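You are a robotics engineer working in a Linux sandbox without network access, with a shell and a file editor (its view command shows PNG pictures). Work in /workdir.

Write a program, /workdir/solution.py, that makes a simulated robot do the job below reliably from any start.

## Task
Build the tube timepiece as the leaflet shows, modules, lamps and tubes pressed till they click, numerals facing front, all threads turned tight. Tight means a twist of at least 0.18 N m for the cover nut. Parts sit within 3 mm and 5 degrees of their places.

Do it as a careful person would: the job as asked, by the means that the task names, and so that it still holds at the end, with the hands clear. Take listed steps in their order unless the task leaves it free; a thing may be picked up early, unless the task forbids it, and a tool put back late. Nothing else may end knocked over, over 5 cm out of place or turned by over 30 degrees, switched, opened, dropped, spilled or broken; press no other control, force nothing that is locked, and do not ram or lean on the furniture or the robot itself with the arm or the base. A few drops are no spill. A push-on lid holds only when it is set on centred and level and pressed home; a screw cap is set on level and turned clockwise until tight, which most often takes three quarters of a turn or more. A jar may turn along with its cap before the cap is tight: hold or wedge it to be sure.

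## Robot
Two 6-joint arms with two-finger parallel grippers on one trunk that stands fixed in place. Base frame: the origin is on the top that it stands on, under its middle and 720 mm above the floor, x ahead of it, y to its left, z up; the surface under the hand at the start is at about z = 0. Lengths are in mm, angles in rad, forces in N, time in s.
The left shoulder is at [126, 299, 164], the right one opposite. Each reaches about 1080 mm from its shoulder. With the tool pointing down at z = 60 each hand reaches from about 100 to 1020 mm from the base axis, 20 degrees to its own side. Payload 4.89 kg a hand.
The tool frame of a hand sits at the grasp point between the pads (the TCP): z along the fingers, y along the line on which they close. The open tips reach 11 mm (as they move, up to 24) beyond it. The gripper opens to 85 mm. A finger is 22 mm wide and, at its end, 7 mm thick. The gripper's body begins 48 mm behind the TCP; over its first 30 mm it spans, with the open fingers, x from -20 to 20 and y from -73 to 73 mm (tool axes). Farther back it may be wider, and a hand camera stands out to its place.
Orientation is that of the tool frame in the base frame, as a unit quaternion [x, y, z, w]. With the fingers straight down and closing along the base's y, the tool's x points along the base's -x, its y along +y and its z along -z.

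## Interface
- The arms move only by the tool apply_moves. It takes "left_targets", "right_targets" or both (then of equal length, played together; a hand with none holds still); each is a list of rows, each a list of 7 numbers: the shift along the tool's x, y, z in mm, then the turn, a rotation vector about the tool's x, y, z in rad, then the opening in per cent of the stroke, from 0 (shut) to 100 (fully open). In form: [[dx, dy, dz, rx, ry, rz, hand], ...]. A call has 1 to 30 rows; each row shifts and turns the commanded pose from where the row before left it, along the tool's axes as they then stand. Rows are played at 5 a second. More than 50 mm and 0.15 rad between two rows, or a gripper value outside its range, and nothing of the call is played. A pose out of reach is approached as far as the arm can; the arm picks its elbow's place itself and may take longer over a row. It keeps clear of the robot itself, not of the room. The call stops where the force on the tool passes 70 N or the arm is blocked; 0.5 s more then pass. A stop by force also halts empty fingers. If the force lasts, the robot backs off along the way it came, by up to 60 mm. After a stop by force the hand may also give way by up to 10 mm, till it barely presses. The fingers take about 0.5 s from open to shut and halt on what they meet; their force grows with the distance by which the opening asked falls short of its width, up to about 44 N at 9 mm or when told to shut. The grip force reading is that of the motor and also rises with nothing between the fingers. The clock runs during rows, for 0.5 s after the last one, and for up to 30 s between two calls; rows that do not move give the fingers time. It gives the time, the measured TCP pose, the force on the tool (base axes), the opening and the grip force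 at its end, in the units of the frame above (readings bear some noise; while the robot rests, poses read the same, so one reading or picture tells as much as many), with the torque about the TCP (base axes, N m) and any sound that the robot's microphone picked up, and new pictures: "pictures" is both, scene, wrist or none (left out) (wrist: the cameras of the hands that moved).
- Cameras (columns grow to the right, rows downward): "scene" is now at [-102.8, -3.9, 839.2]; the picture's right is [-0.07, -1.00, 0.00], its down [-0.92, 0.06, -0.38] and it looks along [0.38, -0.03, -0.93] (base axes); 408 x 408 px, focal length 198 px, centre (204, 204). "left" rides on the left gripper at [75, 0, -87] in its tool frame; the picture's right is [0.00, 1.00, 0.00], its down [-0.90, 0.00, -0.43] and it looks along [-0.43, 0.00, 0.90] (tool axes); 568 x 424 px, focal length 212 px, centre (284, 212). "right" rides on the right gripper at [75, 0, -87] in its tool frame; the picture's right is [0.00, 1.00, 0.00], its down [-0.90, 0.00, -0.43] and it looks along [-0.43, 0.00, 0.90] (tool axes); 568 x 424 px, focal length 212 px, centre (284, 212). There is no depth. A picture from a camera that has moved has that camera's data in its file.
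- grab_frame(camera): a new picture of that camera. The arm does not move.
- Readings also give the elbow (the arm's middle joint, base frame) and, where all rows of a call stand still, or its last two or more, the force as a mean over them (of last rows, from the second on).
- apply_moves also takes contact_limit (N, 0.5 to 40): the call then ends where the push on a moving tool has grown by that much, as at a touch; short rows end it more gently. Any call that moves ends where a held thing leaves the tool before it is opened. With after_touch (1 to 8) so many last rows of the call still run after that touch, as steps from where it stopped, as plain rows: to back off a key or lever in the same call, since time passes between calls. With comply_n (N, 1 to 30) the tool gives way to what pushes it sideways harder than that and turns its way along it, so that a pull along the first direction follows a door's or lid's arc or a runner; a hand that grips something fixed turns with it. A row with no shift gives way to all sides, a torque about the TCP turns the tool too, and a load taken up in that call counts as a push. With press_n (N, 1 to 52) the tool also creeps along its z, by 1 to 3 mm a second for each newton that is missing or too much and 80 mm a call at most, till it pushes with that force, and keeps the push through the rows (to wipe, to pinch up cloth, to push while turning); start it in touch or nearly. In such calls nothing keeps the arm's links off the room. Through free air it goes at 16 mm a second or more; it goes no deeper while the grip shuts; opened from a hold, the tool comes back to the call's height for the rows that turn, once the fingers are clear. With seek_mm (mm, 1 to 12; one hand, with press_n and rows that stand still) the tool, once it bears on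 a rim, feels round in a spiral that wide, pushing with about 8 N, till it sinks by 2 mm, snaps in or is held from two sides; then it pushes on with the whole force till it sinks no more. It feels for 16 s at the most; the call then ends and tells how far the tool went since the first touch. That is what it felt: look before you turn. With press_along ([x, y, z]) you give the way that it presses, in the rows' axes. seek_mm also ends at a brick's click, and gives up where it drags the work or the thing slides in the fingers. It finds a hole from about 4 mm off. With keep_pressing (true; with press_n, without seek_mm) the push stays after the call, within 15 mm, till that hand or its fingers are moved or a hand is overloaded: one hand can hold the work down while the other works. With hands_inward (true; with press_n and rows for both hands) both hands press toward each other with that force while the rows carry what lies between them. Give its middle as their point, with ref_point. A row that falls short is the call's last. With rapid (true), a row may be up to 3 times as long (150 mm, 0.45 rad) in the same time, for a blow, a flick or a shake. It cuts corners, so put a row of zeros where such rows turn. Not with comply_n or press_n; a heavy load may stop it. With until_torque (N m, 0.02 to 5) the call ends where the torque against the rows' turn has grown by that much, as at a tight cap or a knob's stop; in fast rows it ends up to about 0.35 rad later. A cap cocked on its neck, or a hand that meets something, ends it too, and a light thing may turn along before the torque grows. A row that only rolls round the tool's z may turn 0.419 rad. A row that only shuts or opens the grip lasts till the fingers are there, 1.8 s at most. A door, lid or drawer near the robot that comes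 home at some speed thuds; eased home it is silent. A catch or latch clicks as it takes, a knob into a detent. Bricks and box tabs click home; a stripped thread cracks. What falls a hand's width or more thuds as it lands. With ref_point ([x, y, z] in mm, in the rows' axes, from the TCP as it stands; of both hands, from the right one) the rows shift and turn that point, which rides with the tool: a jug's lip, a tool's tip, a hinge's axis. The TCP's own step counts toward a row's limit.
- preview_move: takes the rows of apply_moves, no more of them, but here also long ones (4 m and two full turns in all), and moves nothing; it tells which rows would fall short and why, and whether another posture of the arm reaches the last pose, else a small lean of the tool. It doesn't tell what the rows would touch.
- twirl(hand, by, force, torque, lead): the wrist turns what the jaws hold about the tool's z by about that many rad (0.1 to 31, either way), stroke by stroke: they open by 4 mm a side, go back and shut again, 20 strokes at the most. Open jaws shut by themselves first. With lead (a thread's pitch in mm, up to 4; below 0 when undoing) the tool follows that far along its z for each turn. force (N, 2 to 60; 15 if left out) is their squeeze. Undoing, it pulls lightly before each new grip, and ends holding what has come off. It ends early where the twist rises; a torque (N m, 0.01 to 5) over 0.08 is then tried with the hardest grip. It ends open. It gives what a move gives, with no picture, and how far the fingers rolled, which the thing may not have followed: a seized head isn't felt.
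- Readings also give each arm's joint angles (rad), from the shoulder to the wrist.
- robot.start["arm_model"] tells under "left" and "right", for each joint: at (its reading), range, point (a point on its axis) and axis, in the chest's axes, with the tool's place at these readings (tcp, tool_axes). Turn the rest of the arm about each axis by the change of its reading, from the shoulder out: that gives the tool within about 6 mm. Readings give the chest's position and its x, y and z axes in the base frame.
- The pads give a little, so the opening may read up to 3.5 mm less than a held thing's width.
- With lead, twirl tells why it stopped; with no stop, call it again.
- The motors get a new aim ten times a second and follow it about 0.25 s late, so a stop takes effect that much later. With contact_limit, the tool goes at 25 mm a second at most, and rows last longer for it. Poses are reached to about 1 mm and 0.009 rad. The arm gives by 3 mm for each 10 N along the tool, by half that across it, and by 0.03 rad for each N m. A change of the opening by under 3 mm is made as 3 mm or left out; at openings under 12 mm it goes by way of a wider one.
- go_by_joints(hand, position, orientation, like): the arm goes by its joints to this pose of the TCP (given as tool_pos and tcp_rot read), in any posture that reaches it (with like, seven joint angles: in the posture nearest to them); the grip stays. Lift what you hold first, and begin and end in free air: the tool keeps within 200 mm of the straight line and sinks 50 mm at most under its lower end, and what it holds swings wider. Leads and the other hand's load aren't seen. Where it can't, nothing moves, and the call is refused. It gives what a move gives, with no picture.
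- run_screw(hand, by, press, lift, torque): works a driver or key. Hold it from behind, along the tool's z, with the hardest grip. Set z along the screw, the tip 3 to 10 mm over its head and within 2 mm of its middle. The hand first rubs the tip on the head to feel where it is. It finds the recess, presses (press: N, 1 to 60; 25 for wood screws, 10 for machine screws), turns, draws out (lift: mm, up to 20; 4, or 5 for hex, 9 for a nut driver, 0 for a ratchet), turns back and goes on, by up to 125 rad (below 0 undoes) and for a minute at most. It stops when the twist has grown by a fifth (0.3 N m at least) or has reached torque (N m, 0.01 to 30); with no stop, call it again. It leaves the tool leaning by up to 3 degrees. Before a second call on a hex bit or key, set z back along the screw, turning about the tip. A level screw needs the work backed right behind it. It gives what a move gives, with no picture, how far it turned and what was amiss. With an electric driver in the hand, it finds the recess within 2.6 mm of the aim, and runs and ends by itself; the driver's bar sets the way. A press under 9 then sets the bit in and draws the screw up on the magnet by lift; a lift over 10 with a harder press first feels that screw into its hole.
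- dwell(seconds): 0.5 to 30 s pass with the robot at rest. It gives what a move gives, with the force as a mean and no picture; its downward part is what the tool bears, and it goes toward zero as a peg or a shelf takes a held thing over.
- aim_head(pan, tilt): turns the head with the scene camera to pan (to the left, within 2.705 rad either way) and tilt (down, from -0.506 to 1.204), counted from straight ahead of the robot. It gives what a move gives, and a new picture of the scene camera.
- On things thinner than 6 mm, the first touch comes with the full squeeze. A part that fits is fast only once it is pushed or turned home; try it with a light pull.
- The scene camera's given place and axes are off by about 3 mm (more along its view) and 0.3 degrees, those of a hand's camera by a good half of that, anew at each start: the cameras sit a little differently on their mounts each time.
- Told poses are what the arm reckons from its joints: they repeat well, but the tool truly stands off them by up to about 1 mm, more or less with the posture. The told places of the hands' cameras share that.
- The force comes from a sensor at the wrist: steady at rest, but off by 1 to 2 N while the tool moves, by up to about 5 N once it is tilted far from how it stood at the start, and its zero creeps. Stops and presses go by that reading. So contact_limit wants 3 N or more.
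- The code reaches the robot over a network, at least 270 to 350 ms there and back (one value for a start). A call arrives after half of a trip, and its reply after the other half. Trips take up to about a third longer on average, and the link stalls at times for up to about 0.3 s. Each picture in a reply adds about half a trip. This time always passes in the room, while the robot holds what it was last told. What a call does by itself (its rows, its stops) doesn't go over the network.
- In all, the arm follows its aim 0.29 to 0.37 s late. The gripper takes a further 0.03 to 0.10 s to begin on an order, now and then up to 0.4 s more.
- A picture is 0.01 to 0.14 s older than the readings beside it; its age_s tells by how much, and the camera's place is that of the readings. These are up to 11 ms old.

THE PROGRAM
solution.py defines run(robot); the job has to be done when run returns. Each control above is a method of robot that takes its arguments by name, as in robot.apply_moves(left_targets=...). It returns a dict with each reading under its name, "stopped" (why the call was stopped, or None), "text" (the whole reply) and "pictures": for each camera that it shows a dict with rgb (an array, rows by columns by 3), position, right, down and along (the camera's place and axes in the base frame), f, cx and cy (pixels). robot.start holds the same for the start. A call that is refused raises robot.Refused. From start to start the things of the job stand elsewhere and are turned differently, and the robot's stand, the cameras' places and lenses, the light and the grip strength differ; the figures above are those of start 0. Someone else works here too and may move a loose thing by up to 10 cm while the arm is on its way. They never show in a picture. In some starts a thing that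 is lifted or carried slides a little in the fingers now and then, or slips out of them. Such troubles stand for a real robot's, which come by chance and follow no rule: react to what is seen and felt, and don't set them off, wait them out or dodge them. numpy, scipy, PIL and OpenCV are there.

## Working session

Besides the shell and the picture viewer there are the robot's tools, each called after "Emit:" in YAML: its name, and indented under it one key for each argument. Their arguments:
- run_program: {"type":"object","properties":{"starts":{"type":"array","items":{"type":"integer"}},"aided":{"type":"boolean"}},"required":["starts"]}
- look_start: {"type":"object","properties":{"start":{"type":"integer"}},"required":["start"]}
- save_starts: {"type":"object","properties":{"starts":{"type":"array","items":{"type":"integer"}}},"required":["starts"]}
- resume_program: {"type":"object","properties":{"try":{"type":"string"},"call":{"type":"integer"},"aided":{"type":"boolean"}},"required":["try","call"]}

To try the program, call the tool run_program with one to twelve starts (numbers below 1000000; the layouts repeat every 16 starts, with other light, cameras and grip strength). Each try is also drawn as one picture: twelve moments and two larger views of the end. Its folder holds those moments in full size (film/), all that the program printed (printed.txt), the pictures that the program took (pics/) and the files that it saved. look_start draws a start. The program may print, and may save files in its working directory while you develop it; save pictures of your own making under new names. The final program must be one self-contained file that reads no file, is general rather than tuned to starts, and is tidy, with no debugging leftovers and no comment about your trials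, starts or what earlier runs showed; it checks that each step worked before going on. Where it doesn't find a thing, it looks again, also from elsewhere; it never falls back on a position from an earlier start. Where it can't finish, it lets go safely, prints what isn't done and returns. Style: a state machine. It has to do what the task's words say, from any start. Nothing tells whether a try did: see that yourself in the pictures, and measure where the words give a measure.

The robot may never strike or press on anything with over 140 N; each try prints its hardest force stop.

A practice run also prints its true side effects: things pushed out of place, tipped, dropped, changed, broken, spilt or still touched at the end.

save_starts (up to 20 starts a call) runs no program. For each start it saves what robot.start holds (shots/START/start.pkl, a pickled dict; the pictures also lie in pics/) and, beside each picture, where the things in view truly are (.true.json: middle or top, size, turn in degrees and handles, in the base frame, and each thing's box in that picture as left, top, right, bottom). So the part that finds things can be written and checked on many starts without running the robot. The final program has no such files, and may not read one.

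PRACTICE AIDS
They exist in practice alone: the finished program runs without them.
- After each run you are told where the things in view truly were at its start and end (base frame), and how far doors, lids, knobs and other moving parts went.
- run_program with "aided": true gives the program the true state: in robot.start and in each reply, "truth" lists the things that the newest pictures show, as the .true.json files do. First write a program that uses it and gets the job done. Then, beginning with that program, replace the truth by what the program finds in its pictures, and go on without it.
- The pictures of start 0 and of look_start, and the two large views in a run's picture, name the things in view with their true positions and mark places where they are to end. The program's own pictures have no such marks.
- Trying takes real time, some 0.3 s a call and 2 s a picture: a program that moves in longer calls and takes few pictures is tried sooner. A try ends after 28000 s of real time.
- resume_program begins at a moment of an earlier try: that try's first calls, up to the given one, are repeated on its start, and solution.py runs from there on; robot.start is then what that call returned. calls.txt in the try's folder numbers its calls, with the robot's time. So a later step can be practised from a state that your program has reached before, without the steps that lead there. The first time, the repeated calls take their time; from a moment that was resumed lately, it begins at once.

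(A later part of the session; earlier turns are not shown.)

```bash
cd /workdir; python3 -c "
import json,pickle
for s in range(16):
    T={}
    for c in ['scene','right','left']:
        for t in json.load(open(f'shots/{s}/pics/000_{c}.true.json'))['things']:
            T[(t['name'],tuple(t['centre']))]=t
    st=pickle.load(open(f'shots/{s}/start.pkl','rb'))
    print('==',s,st['left_tool_pos'],st['right_tool_pos'],st['head pan, tilt'], st['pictures']['scene']['position'], [st['pictures'][c]['f'] for c in st['pictures']])
    for k,t in sorted(T.items()):
        print('  ',t['name'],t['centre'],t['size'],t['yaw'],t['tilt'], {a:b for a,b in t.items() if a not in ('name','centre','size','yaw','tilt','box','foot_top_z')} or '')
" | cut -c1-150
```

```text
== 0 [440.0, 474.8, 335.0] [467.7, 82.7, 264.7] [-0.07, 1.182] [-102.8   -3.9  839.2] [198.5, 212.1, 212.1]
   clock cover [374.0, 40.0, 14.0] [262.0, 38.0, 4.0] -92.0 0 
   clock plinth [188.0, 87.0, 26.0] [272.0, 90.0, 52.0] -124.0 0 
   controller module [405.0, -255.0, 16.0] [44.0, 24.0, 17.0] -92.0 0 
   cover nut [310.0, -215.0, 8.0] [26.0, 26.0, 15.0] 75.0 0 
   cover rest [374.0, 40.0, 6.0] [184.0, 50.0, 12.0] -92.0 0 
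   cover spacer [312.0, -278.0, 6.0] [13.0, 13.0, 12.0] 169.0 0 
   digit tube [305.0, 323.0, 39.0] [19.0, 19.0, 64.0] -131.0 0 
   digit tube [306.0, 373.0, 39.0] [19.0, 19.0, 64.0] -111.0 0 
   digit tube [307.0, 423.0, 39.0] [19.0, 19.0, 64.0] -91.0 0 
   digit tube [357.0, 322.0, 39.0] [19.0, 19.0, 64.0] -76.0 0 
   digit tube [358.0, 372.0, 39.0] [19.0, 19.0, 64.0] -81.0 0 
   digit tube [359.0, 422.0, 39.0] [19.0, 19.0, 64.0] -56.0 0 
   dot lamp [304.0, 273.0, 29.0] [12.0, 12.0, 43.0] -91.0 0 
   dot lamp [356.0, 272.0, 29.0] [12.0, 12.0, 43.0] -91.0 0 
   leaflet [539.0, -50.0, 133.0] [420.0, 193.0, 265.0] -90.0 0 
   timekeeper module [408.0, -178.0, 16.0] [36.0, 24.0, 17.0] -92.0 0 
== 1 [574.7, 534.9, 263.9] [554.0, -89.3, 316.1] [-0.162, 1.122] [-99.2  -9.9 842.7] [201.3, 212.1, 212.1]
   clock cover [402.0, -30.0, 14.0] [262.0, 38.0, 4.0] -90.0 0 
   clock plinth [186.0, -1.0, 26.0] [272.0, 90.0, 52.0] 123.0 0 
   controller module [332.0, -283.0, 16.0] [44.0, 24.0, 17.0] -88.0 0 
   cover rest [402.0, -30.0, 6.0] [184.0, 50.0, 12.0] -90.0 0 
   digit tube [287.0, 326.0, 39.0] [19.0, 19.0, 64.0] -70.0 0 
   digit tube [305.0, 279.0, 39.0] [19.0, 19.0, 64.0] -90.0 0 
   digit tube [322.0, 232.0, 39.0] [19.0, 19.0, 64.0] -110.0 0 
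   digit tube [336.0, 344.0, 39.0] [19.0, 19.0, 64.0] -35.0 0 
   digit tube [353.0, 297.0, 39.0] [19.0, 19.0, 64.0] -60.0 0 
   digit tube [370.0, 250.0, 39.0] [19.0, 19.0, 64.0] -55.0 0 
   dot lamp [339.0, 185.0, 29.0] [12.0, 12.0, 43.0] -70.0 0 
   dot lamp [388.0, 203.0, 29.0] [12.0, 12.0, 43.0] -70.0 0 
   leaflet [541.0, 345.0, 133.0] [420.0, 193.0, 265.0] 90.0 0 
   leaflet [555.0, -100.0, 133.0] [420.0, 193.0, 265.0] -88.0 0 
   timekeeper module [329.0, -205.0, 16.0] [36.0, 24.0, 17.0] -88.0 0 
   yellow scrap tray [725.0, 420.0, 13.0] [190.0, 100.0, 25.0] 90.0 0 
== 2 [204.5, 788.3, 354.1] [386.1, 41.1, 342.8] [0.269, 1.072] [-97.3  17.2 845.9] [155.2, 212.1, 212.1]
   clock cover [369.0, 299.0, 14.0] [262.0, 38.0, 4.0] -98.0 0 
   clock plinth [166.0, 194.0, 26.0] [272.0, 90.0, 52.0] -34.0 0 
   controller module [385.0, -62.0, 16.0] [44.0, 24.0, 17.0] -96.0 0 
   cover nut [265.0, -6.0, 8.0] [26.0, 26.0, 15.0] 139.0 0 
   cover nut [338.0, 91.0, 8.0] [26.0, 26.0, 15.0] 15.0 0 
   cover spacer [197.0, -188.0, 6.0] [13.0, 13.0, 12.0] -64.0 0 
   cover spacer [275.0, 38.0, 6.0] [13.0, 13.0, 12.0] 17.0 0 
   digit tube [241.0, 474.0, 39.0] [19.0, 19.0, 64.0] -130.0 0 
   digit tube [241.0, 524.0, 39.0] [19.0, 19.0, 64.0] -110.0 0 
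   digit tube [241.0, 574.0, 39.0] [19.0, 19.0, 64.0] -90.0 0 
   digit tube [293.0, 474.0, 39.0] [19.0, 19.0, 64.0] -75.0 0 
   digit tube [293.0, 524.0, 39.0] [19.0, 19.0, 64.0] -80.0 0 
   digit tube [293.0, 574.0, 39.0] [19.0, 19.0, 64.0] -55.0 0 
   dot lamp [241.0, 424.0, 29.0] [12.0, 12.0, 43.0] -90.0 0 
   supply module [371.0, -239.0, 10.0] [50.0, 24.0, 19.0] -2.0 0 
   timekeeper module [393.0, 16.0, 16.0] [36.0, 24.0, 17.0] -96.0 0 
== 3 [163.1, 676.9, 251.6] [473.3, 37.4, 310.8] [0.099, 1.141] [-100.1    6.   841.5] [179.6, 212.1, 212.1]
   clock cover [384.0, 94.0, 14.0] [262.0, 38.0, 4.0] -98.0 0 
   clock plinth [220.0, 118.0, 26.0] [272.0, 90.0, 52.0] 112.0 0 
   controller module [405.0, -218.0, 16.0] [44.0, 24.0, 17.0] -90.0 0 
   cover nut [268.0, -101.0, 8.0] [26.0, 26.0, 15.0] -23.0 0 
   cover nut [351.0, -192.0, 8.0] [26.0, 26.0, 15.0] 67.0 0 
   cover spacer [263.0, -60.0, 6.0] [13.0, 13.0, 12.0] -37.0 0 
   digit tube [294.0, 445.0, 39.0] [19.0, 19.0, 64.0] -74.0 0 
   digit tube [308.0, 397.0, 39.0] [19.0, 19.0, 64.0] -94.0 0 
   digit tube [322.0, 349.0, 39.0] [19.0, 19.0, 64.0] -114.0 0 
   digit tube [343.0, 460.0, 39.0] [19.0, 19.0, 64.0] -39.0 0 
   digit tube [358.0, 412.0, 39.0] [19.0, 19.0, 64.0] -64.0 0 
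   digit tube [372.0, 364.0, 39.0] [19.0, 19.0, 64.0] -59.0 0 
   dot lamp [336.0, 302.0, 29.0] [12.0, 12.0, 43.0] -74.0 0 
   dot lamp [386.0, 316.0, 29.0] [12.0, 12.0, 43.0] -74.0 0 
   supply module [405.0, -288.0, 17.0] [50.0, 24.0, 19.0] -90.0 0 
   timekeeper module [405.0, -140.0, 16.0] [36.0, 24.0, 17.0] -90.0 0 
== 4 [372.1, 419.4, 270.3] [557.8, -61.2, 322.0] [0.059, 1.18] [-102.7    3.4  839.3] [168.1, 212.1, 212.1]
   clock cover [386.0, 38.0, 14.0] [262.0, 38.0, 4.0] -96.0 0 
   clock plinth [184.0, 4.0, 26.0] [272.0, 90.0, 52.0] 60.0 0 
   controller module [404.0, -276.0, 16.0] [44.0, 24.0, 17.0] -90.0 0 
   cover nut [334.0, -294.0, 8.0] [26.0, 26.0, 15.0] -115.0 0 
   digit tube [273.0, 284.0, 39.0] [19.0, 19.0, 64.0] -152.0 0 
   digit tube [292.0, 331.0, 39.0] [19.0, 19.0, 64.0] -132.0 0 
   digit tube [310.0, 377.0, 39.0] [19.0, 19.0, 64.0] -112.0 0 
   digit tube [322.0, 265.0, 39.0] [19.0, 19.0, 64.0] -97.0 0 
   digit tube [340.0, 312.0, 39.0] [19.0, 19.0, 64.0] -102.0 0 
   digit tube [358.0, 358.0, 39.0] [19.0, 19.0, 64.0] -77.0 0 
   dot lamp [255.0, 238.0, 29.0] [12.0, 12.0, 43.0] -112.0 0 
   dot lamp [308.0, 186.0, 6.0] [12.0, 12.0, 43.0] -100.0 90 
   leaflet [541.0, 395.0, 133.0] [420.0, 193.0, 265.0] 90.0 0 
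   leaflet [554.0, -49.0, 133.0] [420.0, 193.0, 265.0] -94.0 0 
   supply module [404.0, -346.0, 17.0] [50.0, 24.0, 19.0] -90.0 0 
   timekeeper module [404.0, -198.0, 16.0] [36.0, 24.0, 17.0] -90.0 0 
== 5 [635.4, 317.0, 274.4] [468.1, -76.9, 352.7] [-0.168, 1.143] [-100.7  -10.   841.5] [168.2, 212.1, 212.1]
   clock cover [402.0, 20.0, 14.0] [262.0, 38.0, 4.0] -90.0 0 
   clock plinth [130.0, -135.0, 26.0] [272.0, 90.0, 52.0] 7.0 0 
   controller module [364.0, -281.0, 16.0] [44.0, 24.0, 17.0] -114.0 0 
   cover nut [267.0, -430.0, 8.0] [26.0, 26.0, 15.0] -86.0 0 
   cover spacer [254.0, -12.0, 6.0] [13.0, 13.0, 12.0] 118.0 0 
   digit tube [241.0, 211.0, 39.0] [19.0, 19.0, 64.0] -138.0 0 
   digit tube [249.0, 260.0, 39.0] [19.0, 19.0, 64.0] -118.0 0 
   digit tube [256.0, 310.0, 39.0] [19.0, 19.0, 64.0] -98.0 0 
   digit tube [293.0, 203.0, 39.0] [19.0, 19.0, 64.0] -83.0 0 
   digit tube [300.0, 253.0, 39.0] [19.0, 19.0, 64.0] -88.0 0 
   digit tube [307.0, 302.0, 39.0] [19.0, 19.0, 64.0] -63.0 0 
   dot lamp [286.0, 154.0, 29.0] [12.0, 12.0, 43.0] -98.0 0 
   hood nut [725.0, 296.0, 125.0] [26.0, 26.0, 15.0] 90.0 0 
   inlet hood [725.0, 230.0, 127.0] [151.0, 56.0, 34.0] 90.0 0 
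   supply module [335.0, -345.0, 17.0] [50.0, 24.0, 19.0] -114.0 0 
   timekeeper module [396.0, -210.0, 16.0] [36.0, 24.0, 17.0] -114.0 0 
== 6 [308.0, 784.5, 361.6] [474.3, 18.8, 291.6] [0.113, 1.192] [-103.9    6.4  838.5] [193.6, 212.1, 212.1]
   clock cover [330.0, 38.0, 14.0] [262.0, 38.0, 4.0] -95.0 0 
   clock plinth [178.0, 46.0, 26.0] [272.0, 90.0, 52.0] -105.0 0 
   controller module [357.0, -255.0, 16.0] [44.0, 24.0, 17.0] -93.0 0 
   cover nut [272.0, -222.0, 8.0] [26.0, 26.0, 15.0] -80.0 0 
   cover spacer [278.0, -310.0, 6.0] [13.0, 13.0, 12.0] 114.0 0 
   digit tube [223.0, 308.0, 39.0] [19.0, 19.0, 64.0] -130.0 0 
   digit tube [223.0, 358.0, 39.0] [19.0, 19.0, 64.0] -110.0 0 
   digit tube [223.0, 408.0, 39.0] [19.0, 19.0, 64.0] -90.0 0 
   digit tube [275.0, 308.0, 39.0] [19.0, 19.0, 64.0] -75.0 0 
   digit tube [275.0, 358.0, 39.0] [19.0, 19.0, 64.0] -80.0 0 
   digit tube [275.0, 408.0, 39.0] [19.0, 19.0, 64.0] -55.0 0 
   dot lamp [275.0, 258.0, 29.0] [12.0, 12.0, 43.0] -90.0 0 
   hood nut [675.0, 164.0, 125.0] [26.0, 26.0, 15.0] 90.0 0 
   leaflet [494.0, -43.0, 133.0] [420.0, 193.0, 265.0] -90.0 0 
   supply module [354.0, -325.0, 17.0] [50.0, 24.0, 19.0] -93.0 0 
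   timekeeper module [360.0, -177.0, 16.0] [36.0, 24.0, 17.0] -93.0 0 
== 7 [381.7, 411.3, 262.8] [474.4, 14.0, 268.2] [0.012, 1.178] [-1.024e+02  8.000e-01  8.395e+02] [182.2, 212.1, 212.1]
   clock cover [398.0, 58.0, 14.0] [262.0, 38.0, 4.0] -90.0 0 
   clock plinth [201.0, 44.0, 26.0] [272.0, 90.0, 52.0] -40.0 0 
   controller module [379.0, -277.0, 16.0] [44.0, 24.0, 17.0] -83.0 0 
   cover spacer [308.0, -205.0, 6.0] [13.0, 13.0, 12.0] 135.0 0 
   digit tube [328.0, 285.0, 39.0] [19.0, 19.0, 64.0] -138.0 0 
   digit tube [335.0, 334.0, 39.0] [19.0, 19.0, 64.0] -118.0 0 
   digit tube [342.0, 384.0, 39.0] [19.0, 19.0, 64.0] -98.0 0 
   digit tube [380.0, 278.0, 39.0] [19.0, 19.0, 64.0] -83.0 0 
   digit tube [387.0, 327.0, 39.0] [19.0, 19.0, 64.0] -88.0 0 
   digit tube [394.0, 377.0, 39.0] [19.0, 19.0, 64.0] -63.0 0 
   dot lamp [321.0, 235.0, 29.0] [12.0, 12.0, 43.0] -98.0 0 
   dot lamp [373.0, 228.0, 29.0] [12.0, 12.0, 43.0] -98.0 0 
   leaflet [541.0, 395.0, 133.0] [420.0, 193.0, 265.0] 90.0 0 
   leaflet [553.0, -45.0, 133.0] [420.0, 193.0, 265.0] -88.0 0 
   supply module [387.0, -346.0, 17.0] [50.0, 24.0, 19.0] -83.0 0 
   timekeeper module [371.0, -199.0, 16.0] [36.0, 24.0, 17.0] -83.0 0 
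== 8 [467.0, 492.3, 294.7] [450.4, -470.0, 321.8] [-0.113, 1.037] [-93.1  -7.7 848.2] [179.7, 212.1, 212.1]
   clock cover [332.0, 13.0, 14.0] [262.0, 38.0, 4.0] -87.0 0 
   clock plinth [142.0, 33.0, 26.0] [272.0, 90.0, 52.0] 102.0 0 
   controller module [348.0, -360.0, 16.0] [44.0, 24.0, 17.0] -86.0 0 
   cover nut [271.0, -322.0, 8.0] [26.0, 26.0, 15.0] 87.0 0 
   digit tube [279.0, 373.0, 39.0] [19.0, 19.0, 64.0] -85.0 0 
   digit tube [283.0, 323.0, 39.0] [19.0, 19.0, 64.0] -105.0 0 
   digit tube [288.0, 274.0, 39.0] [19.0, 19.0, 64.0] -125.0 0 
   digit tube [331.0, 378.0, 39.0] [19.0, 19.0, 64.0] -50.0 0 
   digit tube [335.0, 328.0, 39.0] [19.0, 19.0, 64.0] -75.0 0 
   digit tube [340.0, 278.0, 39.0] [19.0, 19.0, 64.0] -70.0 0 
   dot lamp [292.0, 224.0, 29.0] [12.0, 12.0, 43.0] -85.0 0 
   dot lamp [344.0, 228.0, 29.0] [12.0, 12.0, 43.0] -85.0 0 
   leaflet [491.0, 345.0, 133.0] [420.0, 193.0, 265.0] 90.0 0 
   leaflet [492.0, -540.0, 133.0] [420.0, 193.0, 265.0] 90.0 0 
   supply module [355.0, -483.0, 13.0] [50.0, 24.0, 19.0] -69.0 12 
   timekeeper module [320.0, -234.0, 8.0] [36.0, 24.0, 17.0] -134.0 35 
== 9 [534.0, 357.7, 264.4] [535.6, -167.4, 325.4] [-0.035, 1.155] [-100.8   -2.1  840.7] [168.2, 212.1, 212.1]
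   clock cover [402.0, 20.0, 14.0] [262.0, 38.0, 4.0] -90.0 0 
   clock plinth [171.0, -100.0, 26.0] [272.0, 90.0, 52.0] 63.0 0 
   controller module [405.0, -268.0, 16.0] [44.0, 24.0, 17.0] -90.0 0 
   cover nut [331.0, -206.0, 8.0] [26.0, 26.0, 15.0] -64.0 0 
   cover nut [349.0, -331.0, 8.0] [26.0, 26.0, 15.0] -14.0 0 
   digit tube [316.0, 226.0, 39.0] [19.0, 19.0, 64.0] -58.0 0 
   dot lamp [331.0, 178.0, 29.0] [12.0, 12.0, 43.0] -73.0 0 
   fleece cassette [725.0, 230.0, 100.0] [151.0, 56.0, 20.0] 90.0 0 
   hood nut [725.0, 164.0, 125.0] [26.0, 26.0, 15.0] 90.0 0 
   hood nut [725.0, 296.0, 125.0] [26.0, 26.0, 15.0] 90.0 0 
   inlet hood [725.0, 230.0, 127.0] [151.0, 56.0, 34.0] 90.0 0 
   leaflet [539.0, -50.0, 133.0] [420.0, 193.0, 265.0] -90.0 0 
   leaflet [541.0, 395.0, 133.0] [420.0, 193.0, 265.0] 90.0 0 
   new cassette [725.0, 230.0, 80.0] [151.0, 56.0, 20.0] 90.0 0 
   supply module [405.0, -338.0, 17.0] [50.0, 24.0, 19.0] -90.0 0 
   timekeeper module [405.0, -190.0, 16.0] [36.0, 24.0, 17.0] -90.0 0 
== 10 [350.4, 892.1, 284.9] [387.4, 32.2, 321.7] [0.66, 1.021] [-106.    41.9  849.3] [176.3, 212.1, 212.1]
   clock cover [331.0, 553.0, 14.0] [262.0, 38.0, 4.0] -83.0 0 
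   clock plinth [174.0, 244.0, 26.0] [272.0, 90.0, 52.0] 7.0 0 
   controller module [355.0, 182.0, 16.0] [44.0, 24.0, 17.0] -90.0 0 
   cover nut [179.0, 445.0, 8.0] [26.0, 26.0, 15.0] 152.0 0 
   cover spacer [246.0, 517.0, 6.0] [13.0, 13.0, 12.0] 153.0 0 
   digit tube [158.0, 746.0, 39.0] [19.0, 19.0, 64.0] -155.0 0 
   digit tube [179.0, 791.0, 39.0] [19.0, 19.0, 64.0] -135.0 0 
   digit tube [201.0, 836.0, 39.0] [19.0, 19.0, 64.0] -115.0 0 
   digit tube [205.0, 724.0, 39.0] [19.0, 19.0, 64.0] -100.0 0 
   digit tube [226.0, 769.0, 39.0] [19.0, 19.0, 64.0] -105.0 0 
   digit tube [248.0, 814.0, 39.0] [19.0, 19.0, 64.0] -80.0 0 
   dot lamp [184.0, 679.0, 29.0] [12.0, 12.0, 43.0] -115.0 0 
   leaflet [491.0, -40.0, 133.0] [420.0, 193.0, 265.0] 90.0 0 
   leaflet [491.0, 845.0, 133.0] [420.0, 193.0, 265.0] 90.0 0 
   supply module [355.0, 112.0, 17.0] [50.0, 24.0, 19.0] -90.0 0 
   timekeeper module [355.0, 260.0, 16.0] [36.0, 24.0, 17.0] -90.0 0 
== 11 [407.6, 534.8, 307.2] [388.5, 17.1, 329.3] [0.012, 1.162] [-1.013e+02  7.000e-01  8.403e+02] [159.2, 212.1, 212.1]
   clock cover [352.0, -6.0, 14.0] [262.0, 38.0, 4.0] -112.0 0 
   clock plinth [191.0, 155.0, 26.0] [272.0, 90.0, 52.0] 77.0 0 
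   controller module [407.0, -302.0, 16.0] [44.0, 24.0, 17.0] -89.0 0 
   cover nut [311.0, -327.0, 8.0] [26.0, 26.0, 15.0] 86.0 0 
   cover spacer [339.0, -219.0, 6.0] [13.0, 13.0, 12.0] 66.0 0 
   digit tube [310.0, 405.0, 39.0] [19.0, 19.0, 64.0] -84.0 0 
   digit tube [315.0, 355.0, 39.0] [19.0, 19.0, 64.0] -104.0 0 
   digit tube [321.0, 305.0, 39.0] [19.0, 19.0, 64.0] -124.0 0 
   digit tube [361.0, 410.0, 39.0] [19.0, 19.0, 64.0] -49.0 0 
   digit tube [367.0, 361.0, 39.0] [19.0, 19.0, 64.0] -74.0 0 
   digit tube [373.0, 311.0, 39.0] [19.0, 19.0, 64.0] -69.0 0 
   dot lamp [326.0, 161.0, 6.0] [12.0, 12.0, 43.0] -133.0 90 
   dot lamp [327.0, 256.0, 29.0] [12.0, 12.0, 43.0] -84.0 0 
   leaflet [539.0, -50.0, 133.0] [420.0, 193.0, 265.0] -90.0 0 
   supply module [407.0, -372.0, 17.0] [50.0, 24.0, 19.0] -89.0 0 
   timekeeper module [406.0, -224.0, 16.0] [36.0, 24.0, 17.0] -89.0 0 
== 12 [335.0, 450.8, 280.4] [552.9, 95.7, 248.7] [-0.009, 1.169] [-1.018e+02 -5.000e-01  8.400e+02] [195.2, 212.1, 212.1]
   clock cover [369.0, 82.0, 14.0] [262.0, 38.0, 4.0] -80.0 0 
   clock plinth [147.0, 9.0, 26.0] [272.0, 90.0, 52.0] -85.0 0 
   cover spacer [236.0, 187.0, 6.0] [13.0, 13.0, 12.0] -174.0 0 
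   digit tube [266.0, 397.0, 39.0] [19.0, 19.0, 64.0] -66.0 0 
   digit tube [286.0, 351.0, 39.0] [19.0, 19.0, 64.0] -86.0 0 
   digit tube [307.0, 306.0, 39.0] [19.0, 19.0, 64.0] -106.0 0 
   digit tube [313.0, 418.0, 39.0] [19.0, 19.0, 64.0] -31.0 0 
   digit tube [334.0, 373.0, 39.0] [19.0, 19.0, 64.0] -56.0 0 
   digit tube [354.0, 327.0, 39.0] [19.0, 19.0, 64.0] -51.0 0 
   dot lamp [327.0, 260.0, 29.0] [12.0, 12.0, 43.0] -66.0 0 
   dot lamp [375.0, 282.0, 29.0] [12.0, 12.0, 43.0] -66.0 0 
   fleece cassette [725.0, 230.0, 100.0] [151.0, 56.0, 20.0] 90.0 0 
   inlet hood [725.0, 230.0, 127.0] [151.0, 56.0, 34.0] 90.0 0 
   leaflet [539.0, -50.0, 133.0] [420.0, 193.0, 265.0] -90.0 0 
   new cassette [725.0, 230.0, 80.0] [151.0, 56.0, 20.0] 90.0 0 
   timekeeper module [398.0, -89.0, 9.0] [36.0, 24.0, 17.0] 1.0 0 
== 13 [425.4, 533.7, 351.6] [472.9, 42.0, 302.4] [-0.059, 1.147] [-100.4   -3.5  841.3] [156.5, 212.1, 212.1]
   clock cover [367.0, 43.0, 14.0] [262.0, 38.0, 4.0] -87.0 0 
   clock plinth [215.0, 108.0, 26.0] [272.0, 90.0, 52.0] 76.0 0 
   controller module [332.0, -237.0, 16.0] [44.0, 24.0, 17.0] -98.0 0 
   cover rest [367.0, 43.0, 6.0] [184.0, 50.0, 12.0] -87.0 0 
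   digit tube [334.0, 367.0, 39.0] [19.0, 19.0, 64.0] -86.0 0 
   digit tube [338.0, 317.0, 39.0] [19.0, 19.0, 64.0] -106.0 0 
   digit tube [341.0, 267.0, 39.0] [19.0, 19.0, 64.0] -126.0 0 
   digit tube [386.0, 371.0, 39.0] [19.0, 19.0, 64.0] -51.0 0 
   digit tube [389.0, 321.0, 39.0] [19.0, 19.0, 64.0] -76.0 0 
   digit tube [393.0, 271.0, 39.0] [19.0, 19.0, 64.0] -71.0 0 
   dot lamp [344.0, 218.0, 29.0] [12.0, 12.0, 43.0] -86.0 0 
   dot lamp [396.0, 221.0, 29.0] [12.0, 12.0, 43.0] -86.0 0 
   leaflet [541.0, 395.0, 133.0] [420.0, 193.0, 265.0] 90.0 0 
   leaflet [550.0, -50.0, 133.0] [420.0, 193.0, 265.0] -87.0 0 
   supply module [322.0, -306.0, 17.0] [50.0, 24.0, 19.0] -98.0 0 
   timekeeper module [343.0, -160.0, 16.0] [36.0, 24.0, 17.0] -98.0 0 
== 14 [427.5, 552.8, 256.0] [473.9, 24.0, 296.2] [0.003, 1.162] [-1.013e+02  1.000e-01  8.403e+02] [184.7, 212.1, 212.1]
   clock cover [375.0, 70.0, 14.0] [262.0, 38.0, 4.0] -85.0 0 
   clock plinth [195.0, 20.0, 26.0] [272.0, 90.0, 52.0] -49.0 0 
   controller module [405.0, -268.0, 16.0] [44.0, 24.0, 17.0] -90.0 0 
   cover nut [344.0, -203.0, 8.0] [26.0, 26.0, 15.0] -36.0 0 
   cover spacer [279.0, -225.0, 6.0] [13.0, 13.0, 12.0] -149.0 0 
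   cover spacer [297.0, -150.0, 6.0] [13.0, 13.0, 12.0] 85.0 0 
   digit tube [284.0, 313.0, 39.0] [19.0, 19.0, 64.0] -130.0 0 
   digit tube [284.0, 363.0, 39.0] [19.0, 19.0, 64.0] -110.0 0 
   digit tube [284.0, 413.0, 39.0] [19.0, 19.0, 64.0] -90.0 0 
   digit tube [336.0, 313.0, 39.0] [19.0, 19.0, 64.0] -75.0 0 
   digit tube [336.0, 363.0, 39.0] [19.0, 19.0, 64.0] -80.0 0 
   digit tube [336.0, 413.0, 39.0] [19.0, 19.0, 64.0] -55.0 0 
   dot lamp [284.0, 263.0, 29.0] [12.0, 12.0, 43.0] -90.0 0 
   dot lamp [336.0, 263.0, 29.0] [12.0, 12.0, 43.0] -90.0 0 
   supply module [336.0, -449.0, 10.0] [50.0, 24.0, 19.0] -116.0 0 
   timekeeper module [385.0, -93.0, 9.0] [36.0, 24.0, 17.0] -175.0 0 
== 15 [553.6, 450.6, 299.0] [471.9, -51.2, 277.4] [-0.091, 1.183] [-103.1   -5.2  839.1] [174.1, 212.1, 212.1]
   carbon cassette [675.0, 180.0, 60.0] [151.0, 56.0, 20.0] 90.0 0 
   clock cover [336.0, 17.0, 14.0] [262.0, 38.0, 4.0] -80.0 0 
   clock plinth [186.0, -70.0, 26.0] [272.0, 90.0, 52.0] -74.0 0 
   clogged cassette [675.0, -45.0, 10.0] [151.0, 56.0, 20.0] 90.0 0 
   controller module [331.0, -317.0, 16.0] [44.0, 24.0, 17.0] -98.0 0 
   cover rest [336.0, 17.0, 6.0] [184.0, 50.0, 12.0] -80.0 0 
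   fleece cassette [675.0, 180.0, 100.0] [151.0, 56.0, 20.0] 90.0 0 
   hood nut [675.0, 114.0, 125.0] [26.0, 26.0, 15.0] 90.0 0 
   hood nut [675.0, 246.0, 125.0] [26.0, 26.0, 15.0] 90.0 0 
   inlet hood [675.0, 180.0, 127.0] [151.0, 56.0, 34.0] 90.0 0 
   leaflet [491.0, 345.0, 133.0] [420.0, 193.0, 265.0] 90.0 0 
   leaflet [508.0, -99.0, 133.0] [420.0, 193.0, 265.0] -91.0 0 
   new cassette [675.0, 180.0, 80.0] [151.0, 56.0, 20.0] 90.0 0 
   supply module [350.0, -469.0, 10.0] [50.0, 24.0, 19.0] -90.0 0 
   timekeeper module [341.0, -240.0, 16.0] [36.0, 24.0, 17.0] -98.0 0 
   yellow scrap tray [675.0, 420.0, 13.0] [190.0, 100.0, 25.0] 90.0 0 
```

```bash
cd /workdir; mkdir -p view; python3 -c "
import pickle,numpy as np
from PIL import Image
ims=[]
for s in range(16):
    st=pickle.load(open(f'shots/{s}/start.pkl','rb'))
    ims.append(st['pictures']['scene']['rgb'][60:300])
rows=[np.hstack(ims[i*4:i*4+4]) for i in range(4)]
Image.fromarray(np.vstack(rows)).save('view/scenes.png')
"
```

```text
(no output)
```

View /workdir/view/scenes.png

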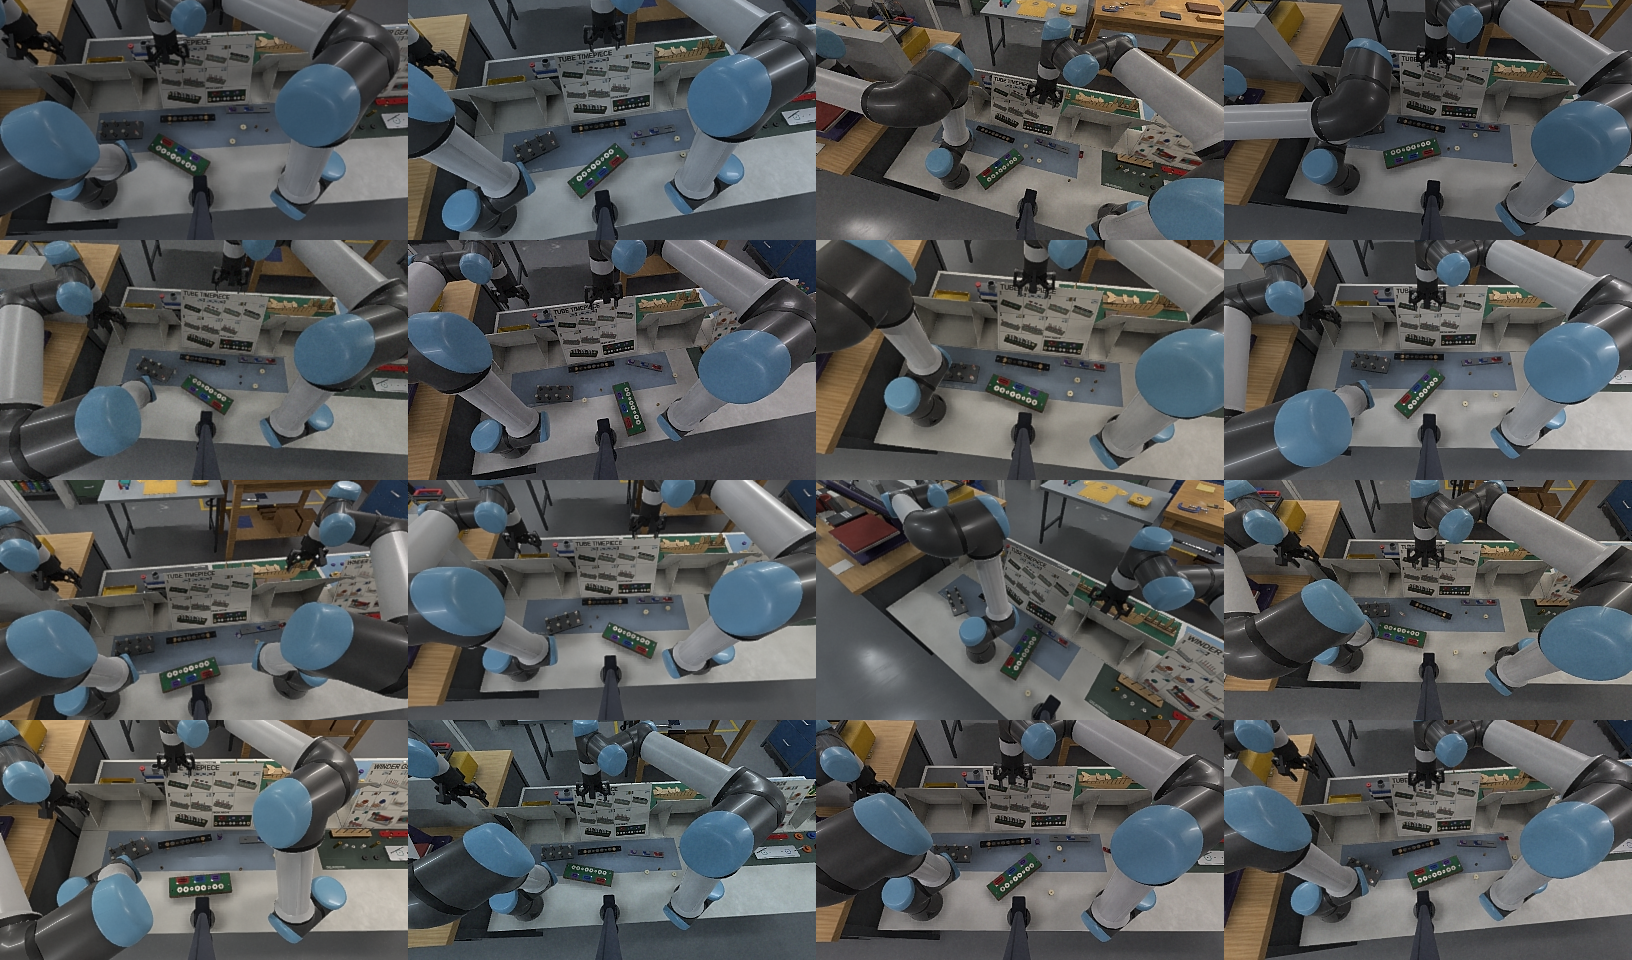

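```bash
cd /workdir; mkdir -p dev; cat > dev/base.py <<'EOF'
import numpy as np, pickle, os
from scipy.spatial.transform import Rotation as Rot

def down(yaw):
    """Fingers straight down; yaw=0: tool x along -x, y along +y."""
    return Rot.from_euler('z', yaw).as_matrix() @ np.diag([-1., 1., -1.])

CAM_P = np.array([75., 0, -87.])
CAM_R = np.array([[0, -0.903, -0.43], [1, 0, 0], [0, -0.43, 0.903]])

class Bot:
    def __init__(s, robot):
        s.r = robot; s.last = robot.start; s.grip = {h: min(100, robot.start[h+'_finger_gap']/0.85) for h in ('left','right')}
        s.n = 0
    def pose(s, h):
        return np.array(s.last[h+'_tool_pos'], float), Rot.from_quat(s.last[h+'_tcp_rot']).as_matrix()
    def rows(s, h, p, R, g=None, step=45, astep=0.14):
        p0, R0 = s.pose(h)
        if g is not None: s.grip[h] = g
        rv = Rot.from_matrix(R0.T @ R).as_rotvec()
        n = int(max(1, np.ceil(np.linalg.norm(p-p0)/step), np.ceil(np.linalg.norm(rv)/astep)))
        out = []; Rk = R0
        for k in range(n):
            out.append([*(Rk.T @ (p-p0)/n), *(rv/n), s.grip[h]])
            Rk = Rk @ Rot.from_rotvec(rv/n).as_matrix()
        return [[float(x) for x in r] for r in out]
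    def move(s, h, p, R=None, g=None, step=45, astep=0.14, **kw):
        if R is None: R = s.pose(h)[1]
        rows = s.rows(h, np.array(p, float), R, g, step, astep)
        for i in range(0, len(rows), 30):
            s.last = s.r.apply_moves(**{h+'_targets': rows[i:i+30]}, **kw)
            if s.last['stopped']: print('stopped', s.last['stopped']); break
        e = s.pose(h)[0]-p
        print(h, 'at', s.pose(h)[0], 'err', np.round(e,1), 'f', s.last[h+'_ft_force'], 'gap', s.last[h+'_finger_gap'], 'J', s.last[h+'_joint angles'])
        return s.last
    def look(s, h, name=None):
        rep = s.r.grab_frame(camera=h)
        pic = rep['pictures'][h]
        if name:
            pickle.dump(dict(pic=pic, rep={k:v for k,v in rep.items() if k!='pictures'}), open(name+'.pkl','wb'))
        return pic
    def cam_to(s, h, target, dist, R):
        p = np.array(target,float) - R @ (CAM_R[:,2]*dist) - R @ CAM_P
        return s.move(h, p, R)
EOF
cat > dev/e1.py <<'EOF'
def run(robot):
    print(os.getcwd(), os.listdir('.'), [a for a in dir(robot) if not a.startswith('_')])
    b = Bot(robot)
    print(robot.start.get('truth'))
    # leaflet
    Ry = lambda a: Rot.from_euler('y', a, degrees=True).as_matrix()
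    b.move('right', [330, 0, 300], down(0))
    R = Ry(-35) @ down(0)
    b.cam_to('right', [510,-50,140], 270, R); b.look('right','leaf_all')
    for i,(y,z) in enumerate([(70,180),(-50,180),(-170,180),(70,105),(-50,105),(-170,105)]):
        x = 445+z*0.5
        b.cam_to('right', [x,y,z], 160, R); b.look('right','leaf%d'%i)
    b.move('right', [330, -50, 260], down(0))
    b.move('right', [250, 80, 160], down(0)); print(b.last['text']); b.look('right','pl0')
    print(b.r.grab_frame(camera='right').keys())
EOF
cat dev/base.py dev/e1.py > solution.py
```

```text
(no output)
```

Emit:
run_program:
  starts: [0]
  aided: true

```text
start 0: the program ran to its end; ended at 25 s after 19 calls; force stops 0; side effects: none; picture: runs/003_start0/film.png
truly, at the start (base frame, mm): clock plinth middle [188.0, 87.0, 26.0], turned -124.0 degrees; cover spacer middle [312.0, -278.0, 6.0], turned 169.0 degrees; clock cover middle [374.0, 40.0, 14.0], turned -92.0 degrees; controller module middle [405.0, -255.0, 16.0], turned -92.0 degrees; timekeeper module middle [408.0, -178.0, 16.0], turned -92.0 degrees; cover nut middle [310.0, -215.0, 8.0], turned 75.0 degrees; digit tube middle [307.0, 423.0, 39.0], turned -91.0 degrees; digit tube middle [359.0, 422.0, 39.0], turned -56.0 degrees; digit tube middle [306.0, 373.0, 39.0], turned -111.0 degrees; digit tube middle [358.0, 372.0, 39.0], turned -81.0 degrees; digit tube middle [305.0, 323.0, 39.0], turned -131.0 degrees; digit tube middle [357.0, 322.0, 39.0], turned -76.0 degrees; dot lamp middle [304.0, 273.0, 29.0], turned -91.0 degrees; dot lamp middle [356.0, 272.0, 29.0], turned -91.0 degrees; leaflet middle [539.0, -50.0, 133.0], turned -90.0 degrees; cover rest middle [374.0, 40.0, 6.0],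 turned -92.0 degrees
truly, at the end (base frame, mm): clock plinth middle [188.0, 87.0, 26.0], turned -124.0 degrees; cover spacer middle [312.0, -278.0, 6.0], turned 169.0 degrees; clock cover middle [374.0, 40.0, 14.0], turned -92.0 degrees; supply module middle [257.0, -478.0, 10.0], turned 91.0 degrees; controller module middle [405.0, -255.0, 16.0], turned -92.0 degrees; timekeeper module middle [408.0, -178.0, 16.0], turned -92.0 degrees; cover nut middle [242.0, -156.0, 8.0], turned -41.0 degrees; cover nut middle [310.0, -215.0, 8.0], turned 75.0 degrees; digit tube middle [307.0, 423.0, 39.0], turned -91.0 degrees; digit tube middle [359.0, 422.0, 39.0], turned -56.0 degrees; digit tube middle [306.0, 373.0, 39.0], turned -111.0 degrees; digit tube middle [358.0, 372.0, 39.0], turned -81.0 degrees; digit tube middle [305.0, 323.0, 39.0], turned -131.0 degrees; digit tube middle [357.0, 322.0, 39.0], turned -76.0 degrees; dot lamp middle [304.0, 273.0, 29.0], turned -91.0 degrees; dot lamp middle [356.0, 272.0, 29.0], turned -91.0 degrees
0], 'size': [12.0, 12.0, 43.0], 'yaw': -91.0, 'tilt': 0, 'foot_top_z': [7.0, 50.0]}, {'name': 'leaflet', 'centre': [539.0, -50.0, 133.0], 'size': [420.0, 193.0, 265.0], 'yaw': -90.0, 'tilt': 0, 'foot_top_z': [0.0, 265.0]}, {'name': 'cover rest', 'centre': [374.0, 40.0, 6.0], 'size': [184.0, 50.0, 12.0], 'yaw': -92.0, 'tilt': 0, 'foot_top_z': [0.0, 12.0]}]
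right at [329.8  -0.4 299.9] err [-0.2 -0.4 -0.1] f [0.7, 0.5, -0.2] gap 85.1 J [0.728, -0.021, 0.0, 1.712, 1.693, 1.571, 0.728]
right at [386.7 -49.7 244.9] err [0.3 0.3 0. ] f [0.1, -1.5, 0.0] gap 85.1 J [0.77, -0.094, 0.0, 2.166, 2.532, 1.977, 0.672]
right at [506.7  69.8 231.3] err [-0.4 -0.2  0.7] f [-0.9, -2.7, -0.4] gap 85.1 J [0.778, 0.305, 0.0, 1.754, 2.52, 1.99, 0.677]
right at [507.3 -50.2 230. ] err [ 0.2 -0.2 -0.6] f [0.1, -1.8, 0.1] gap 85.1 J [0.592, 0.103, 0.0, 2.03, 2.662, 1.892, 0.506]
right at [ 507.2 -170.   230.5] err [ 0.1  0.  -0.1] f [0.3, -1.5, 0.2] gap 85.1 J [0.337, -0.091, 0.0, 2.239, 2.735, 1.759, 0.278]
right at [470.8  70.  156.1] err [1.2 0.  0.5] f [0.2, -1.9, -0.2] gap 85.1 J [0.824, 0.365, 0.0, 1.895, 2.705, 2.007, 0.723]
right at [469.3 -50.5 155.2] err [-0.3 -0.5 -0.4] f [-0.1, -2.1, 0.4] gap 85.1 J [0.642, 0.176, 0.0, 2.183, 2.871, 1.923, 0.548]
right at [ 468.2 -169.4  155.8] err [-1.4  0.6  0.2] f [0.1, -1.4, 0.5] gap 85.1 J [0.377, -0.012, 0.0, 2.416, 2.981, 1.782, 0.318]
right at [330.9 -49.4 259.3] err [ 0.9  0.6 -0.7] f [0.9, -0.4, -1.0] gap 85.1 J [0.644, -0.099, 0.0, 1.888, 1.784, 1.573, 0.648]
right at [249.3  80.1 160.4] err [-0.7  0.1  0.4] f [0.8, -0.3, -0.2] gap 85.1 J [0.955, 0.166, 0.0, 1.883, 2.046, 1.569, 0.956]
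time_s: 24.1
left_tool_pos: [439.9, 475.0, 335.0]
left_tcp_rot: [0.0, 1.0, 0.0, -0.001]
left_ft_force: [0.0, 0.7, 0.0]
left_torque: [-0.09, 0.01, 0.0]
left_finger_gap: 85.1
left_gripper_force: 0.1
left_joint angles: [-0.499, -0.316, 0.0, 1.862, 1.546, 1.571, -0.501]
left_elbow: [-51.9, 351.0, 567.9]
right_tool_pos: [249.3, 80.1, 160.4]
right_tcp_rot: [0.001, 1.0, -0.001, -0.002]
right_ft_force: [0.8, -0.3, -0.2]
right_torque: [0.06, 0.11, 0.0]
right_finger_gap: 85.1
right_gripper_force: 0.0
right_joint angles: [0.955, 0.166, 0.0, 1.883, 2.046, 1.569, 0.956]
right_elbow: [95.0, -358.9, 583.0]
right joints allow a turn about the tool's z of: [2.094, -4.014]
chest position: [-0.1, 0.0, 163.9]
chest axes: [[1.0, 0.0, 0.0], [0.0, 1.0, 0.0], [0.0, 0.0, 1.0]]
head pan, tilt: [-0.07, 1.182]
dict_keys(['stopped', 'text', 'taken', 'truth', 'pictures'])
```

```bash
cd /workdir; ls -R runs/003_start0; head -c 1200 runs/003_start0/printed.txt; cat runs/003_start0/calls.txt | cut -c1-200
```

```text
runs/003_start0:
calls.txt
film
film.png
leaf0.pkl
leaf1.pkl
leaf2.pkl
leaf3.pkl
leaf4.pkl
leaf5.pkl
leaf_all.pkl
pics
pl0.pkl
printed.txt
solution.py

runs/003_start0/film:
00_0s.png
01_0s.png
02_6s.png
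03_6s.png
04_6s.png
05_14s.png
06_14s.png
07_22s.png
08_22s.png
09_22s.png
10_25s.png
11_25s.png

runs/003_start0/pics:
000_left.json
000_left.png
000_right.json
000_right.png
000_scene.json
000_scene.png
003_right.json
003_right.png
006_right.json
006_right.png
008_right.json
008_right.png
010_right.json
010_right.png
013_right.json
013_right.png
015_right.json
015_right.png
017_right.json
017_right.png
021_right.json
021_right.png
022_right.json
022_right.png
/workdir/runs/003_start0 ['.link', 'solution.py', 'printed.txt', 'pics'] ['Refused', 'start']
[{'name': 'clock plinth', 'centre': [188.0, 87.0, 26.0], 'size': [272.0, 90.0, 52.0], 'yaw': -124.0, 'tilt': 0, 'foot_top_z': [0.0, 52.0]}, {'name': 'cover spacer', 'centre': [312.0, -278.0, 6.0], 'size': [13.0, 13.0, 12.0], 'yaw': 169.0, 'tilt': 0, 'foot_top_z': [0.0, 12.0]}, {'name': 'clock cover', 'centre': [374.0, 40.0, 14.0], 'size': [262.0, 38.0, 4.0], 'yaw': -92.0, 'tilt': 0, 'foot_top_z': [12.0, 16.0]}, {'name': 'controller module', 'centre': [405.0, -255.0, 16.0], 'size': [44.0, 24.0, 17.0], 'yaw': -92.0, 'tilt': 0, 'foot_top_z': [7.0, 24.0]}, {'name': 'timekeeper module', 'centre': [408.0, -178.0, 16.0], 'size': [36.0, 24.0, 17.0], 'yaw': -92.0, 'tilt': 0, 'foot_top_z': [7.0, 24.0]}, {'name': 'cover nut', 'centre': [310.0, -215.0, 8.0], 'size': [26.0, 26.0, 15.0], 'yaw': 75.0, 'tilt': 0, 'foot_top_z': [0.0, 15.0]}, {'name': 'digit tube', 'centre': [307.0, 423.0, 39.0], 'size': [19.0, 19.0, 64.0], 'yaw': -91.0, 'tilt': 0, 'foot_top_z': [7.0, 71.0]}, {'name': 'digit tube', 'centre': [359.0, 422.0, 39.0], 'size': [19.0, 19.0, 64.0], 'yaw': -56.0, 'tilt': 0, 'foot_top_z': [7.0, 71.0]1 1.8 s apply_moves
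2 3.8 s apply_moves
3 4.1 s grab_frame
4 6.1 s apply_moves
5 6.5 s grab_frame
6 8.5 s apply_moves
7 8.9 s grab_frame
8 10.7 s apply_moves
9 11.0 s grab_frame
10 14.2 s apply_moves
11 14.6 s grab_frame
12 16.5 s apply_moves
13 16.8 s grab_frame
14 18.6 s apply_moves
15 18.9 s grab_frame
16 22.0 s apply_moves
17 24.1 s apply_moves
18 24.5 s grab_frame
19 25.0 s grab_frame
```

View /workdir/runs/003_start0/film.png

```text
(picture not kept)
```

```bash
cd /workdir; cat > dev/show.py <<'EOF'
import sys,pickle,numpy as np,cv2
from PIL import Image
def load(p):
    if p.endswith('.pkl'):
        return pickle.load(open(p,'rb'))['pic']['rgb']
    return np.array(Image.open(p).convert('RGB'))
if __name__=='__main__':
    import argparse
    a=argparse.ArgumentParser(); a.add_argument('out'); a.add_argument('files',nargs='+'); a.add_argument('-s',type=float,default=1); a.add_argument('-c',type=int,default=2); a.add_argument('-r',action='store_true'); a.add_argument('--crop',default=None); a.add_argument('-g',type=float,default=1)
    a=a.parse_args()
    ims=[]
    for f in a.files:
        im=load(f)
        if a.crop:
            x0,y0,x1,y1=map(int,a.crop.split(',')); im=im[y0:y1,x0:x1]
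        if a.r: im=im[::-1,::-1]
        if a.g!=1: im=(255*(im/255.)**a.g).astype(np.uint8)
        im=cv2.resize(np.ascontiguousarray(im),None,fx=a.s,fy=a.s,interpolation=cv2.INTER_CUBIC)
        cv2.putText(im,f.split('/')[-1][:-4],(3,12),0,0.4,(255,255,0),1)
        ims.append(im)
    H=max(i.shape[0] for i in ims); W=max(i.shape[1] for i in ims)
    ims=[np.pad(i,((0,H-i.shape[0]),(0,W-i.shape[1]),(0,0))) for i in ims]
    c=min(a.c,len(ims))
    while len(ims)%c: ims.append(np.zeros_like(ims[0]))
    Image.fromarray(np.vstack([np.hstack(ims[i:i+c]) for i in range(0,len(ims),c)])).save('/workdir/view/'+a.out+'.png')
EOF
R=runs/003_start0; python3 dev/show.py a $R/leaf_all.pkl -s 2.5 -r -g 0.8;  python3 dev/show.py b $R/leaf0.pkl $R/leaf2.pkl $R/leaf3.pkl $R/leaf5.pkl -s 2 -r --crop 80,0,490,290 -g 0.8
```

```text
(no output)
```

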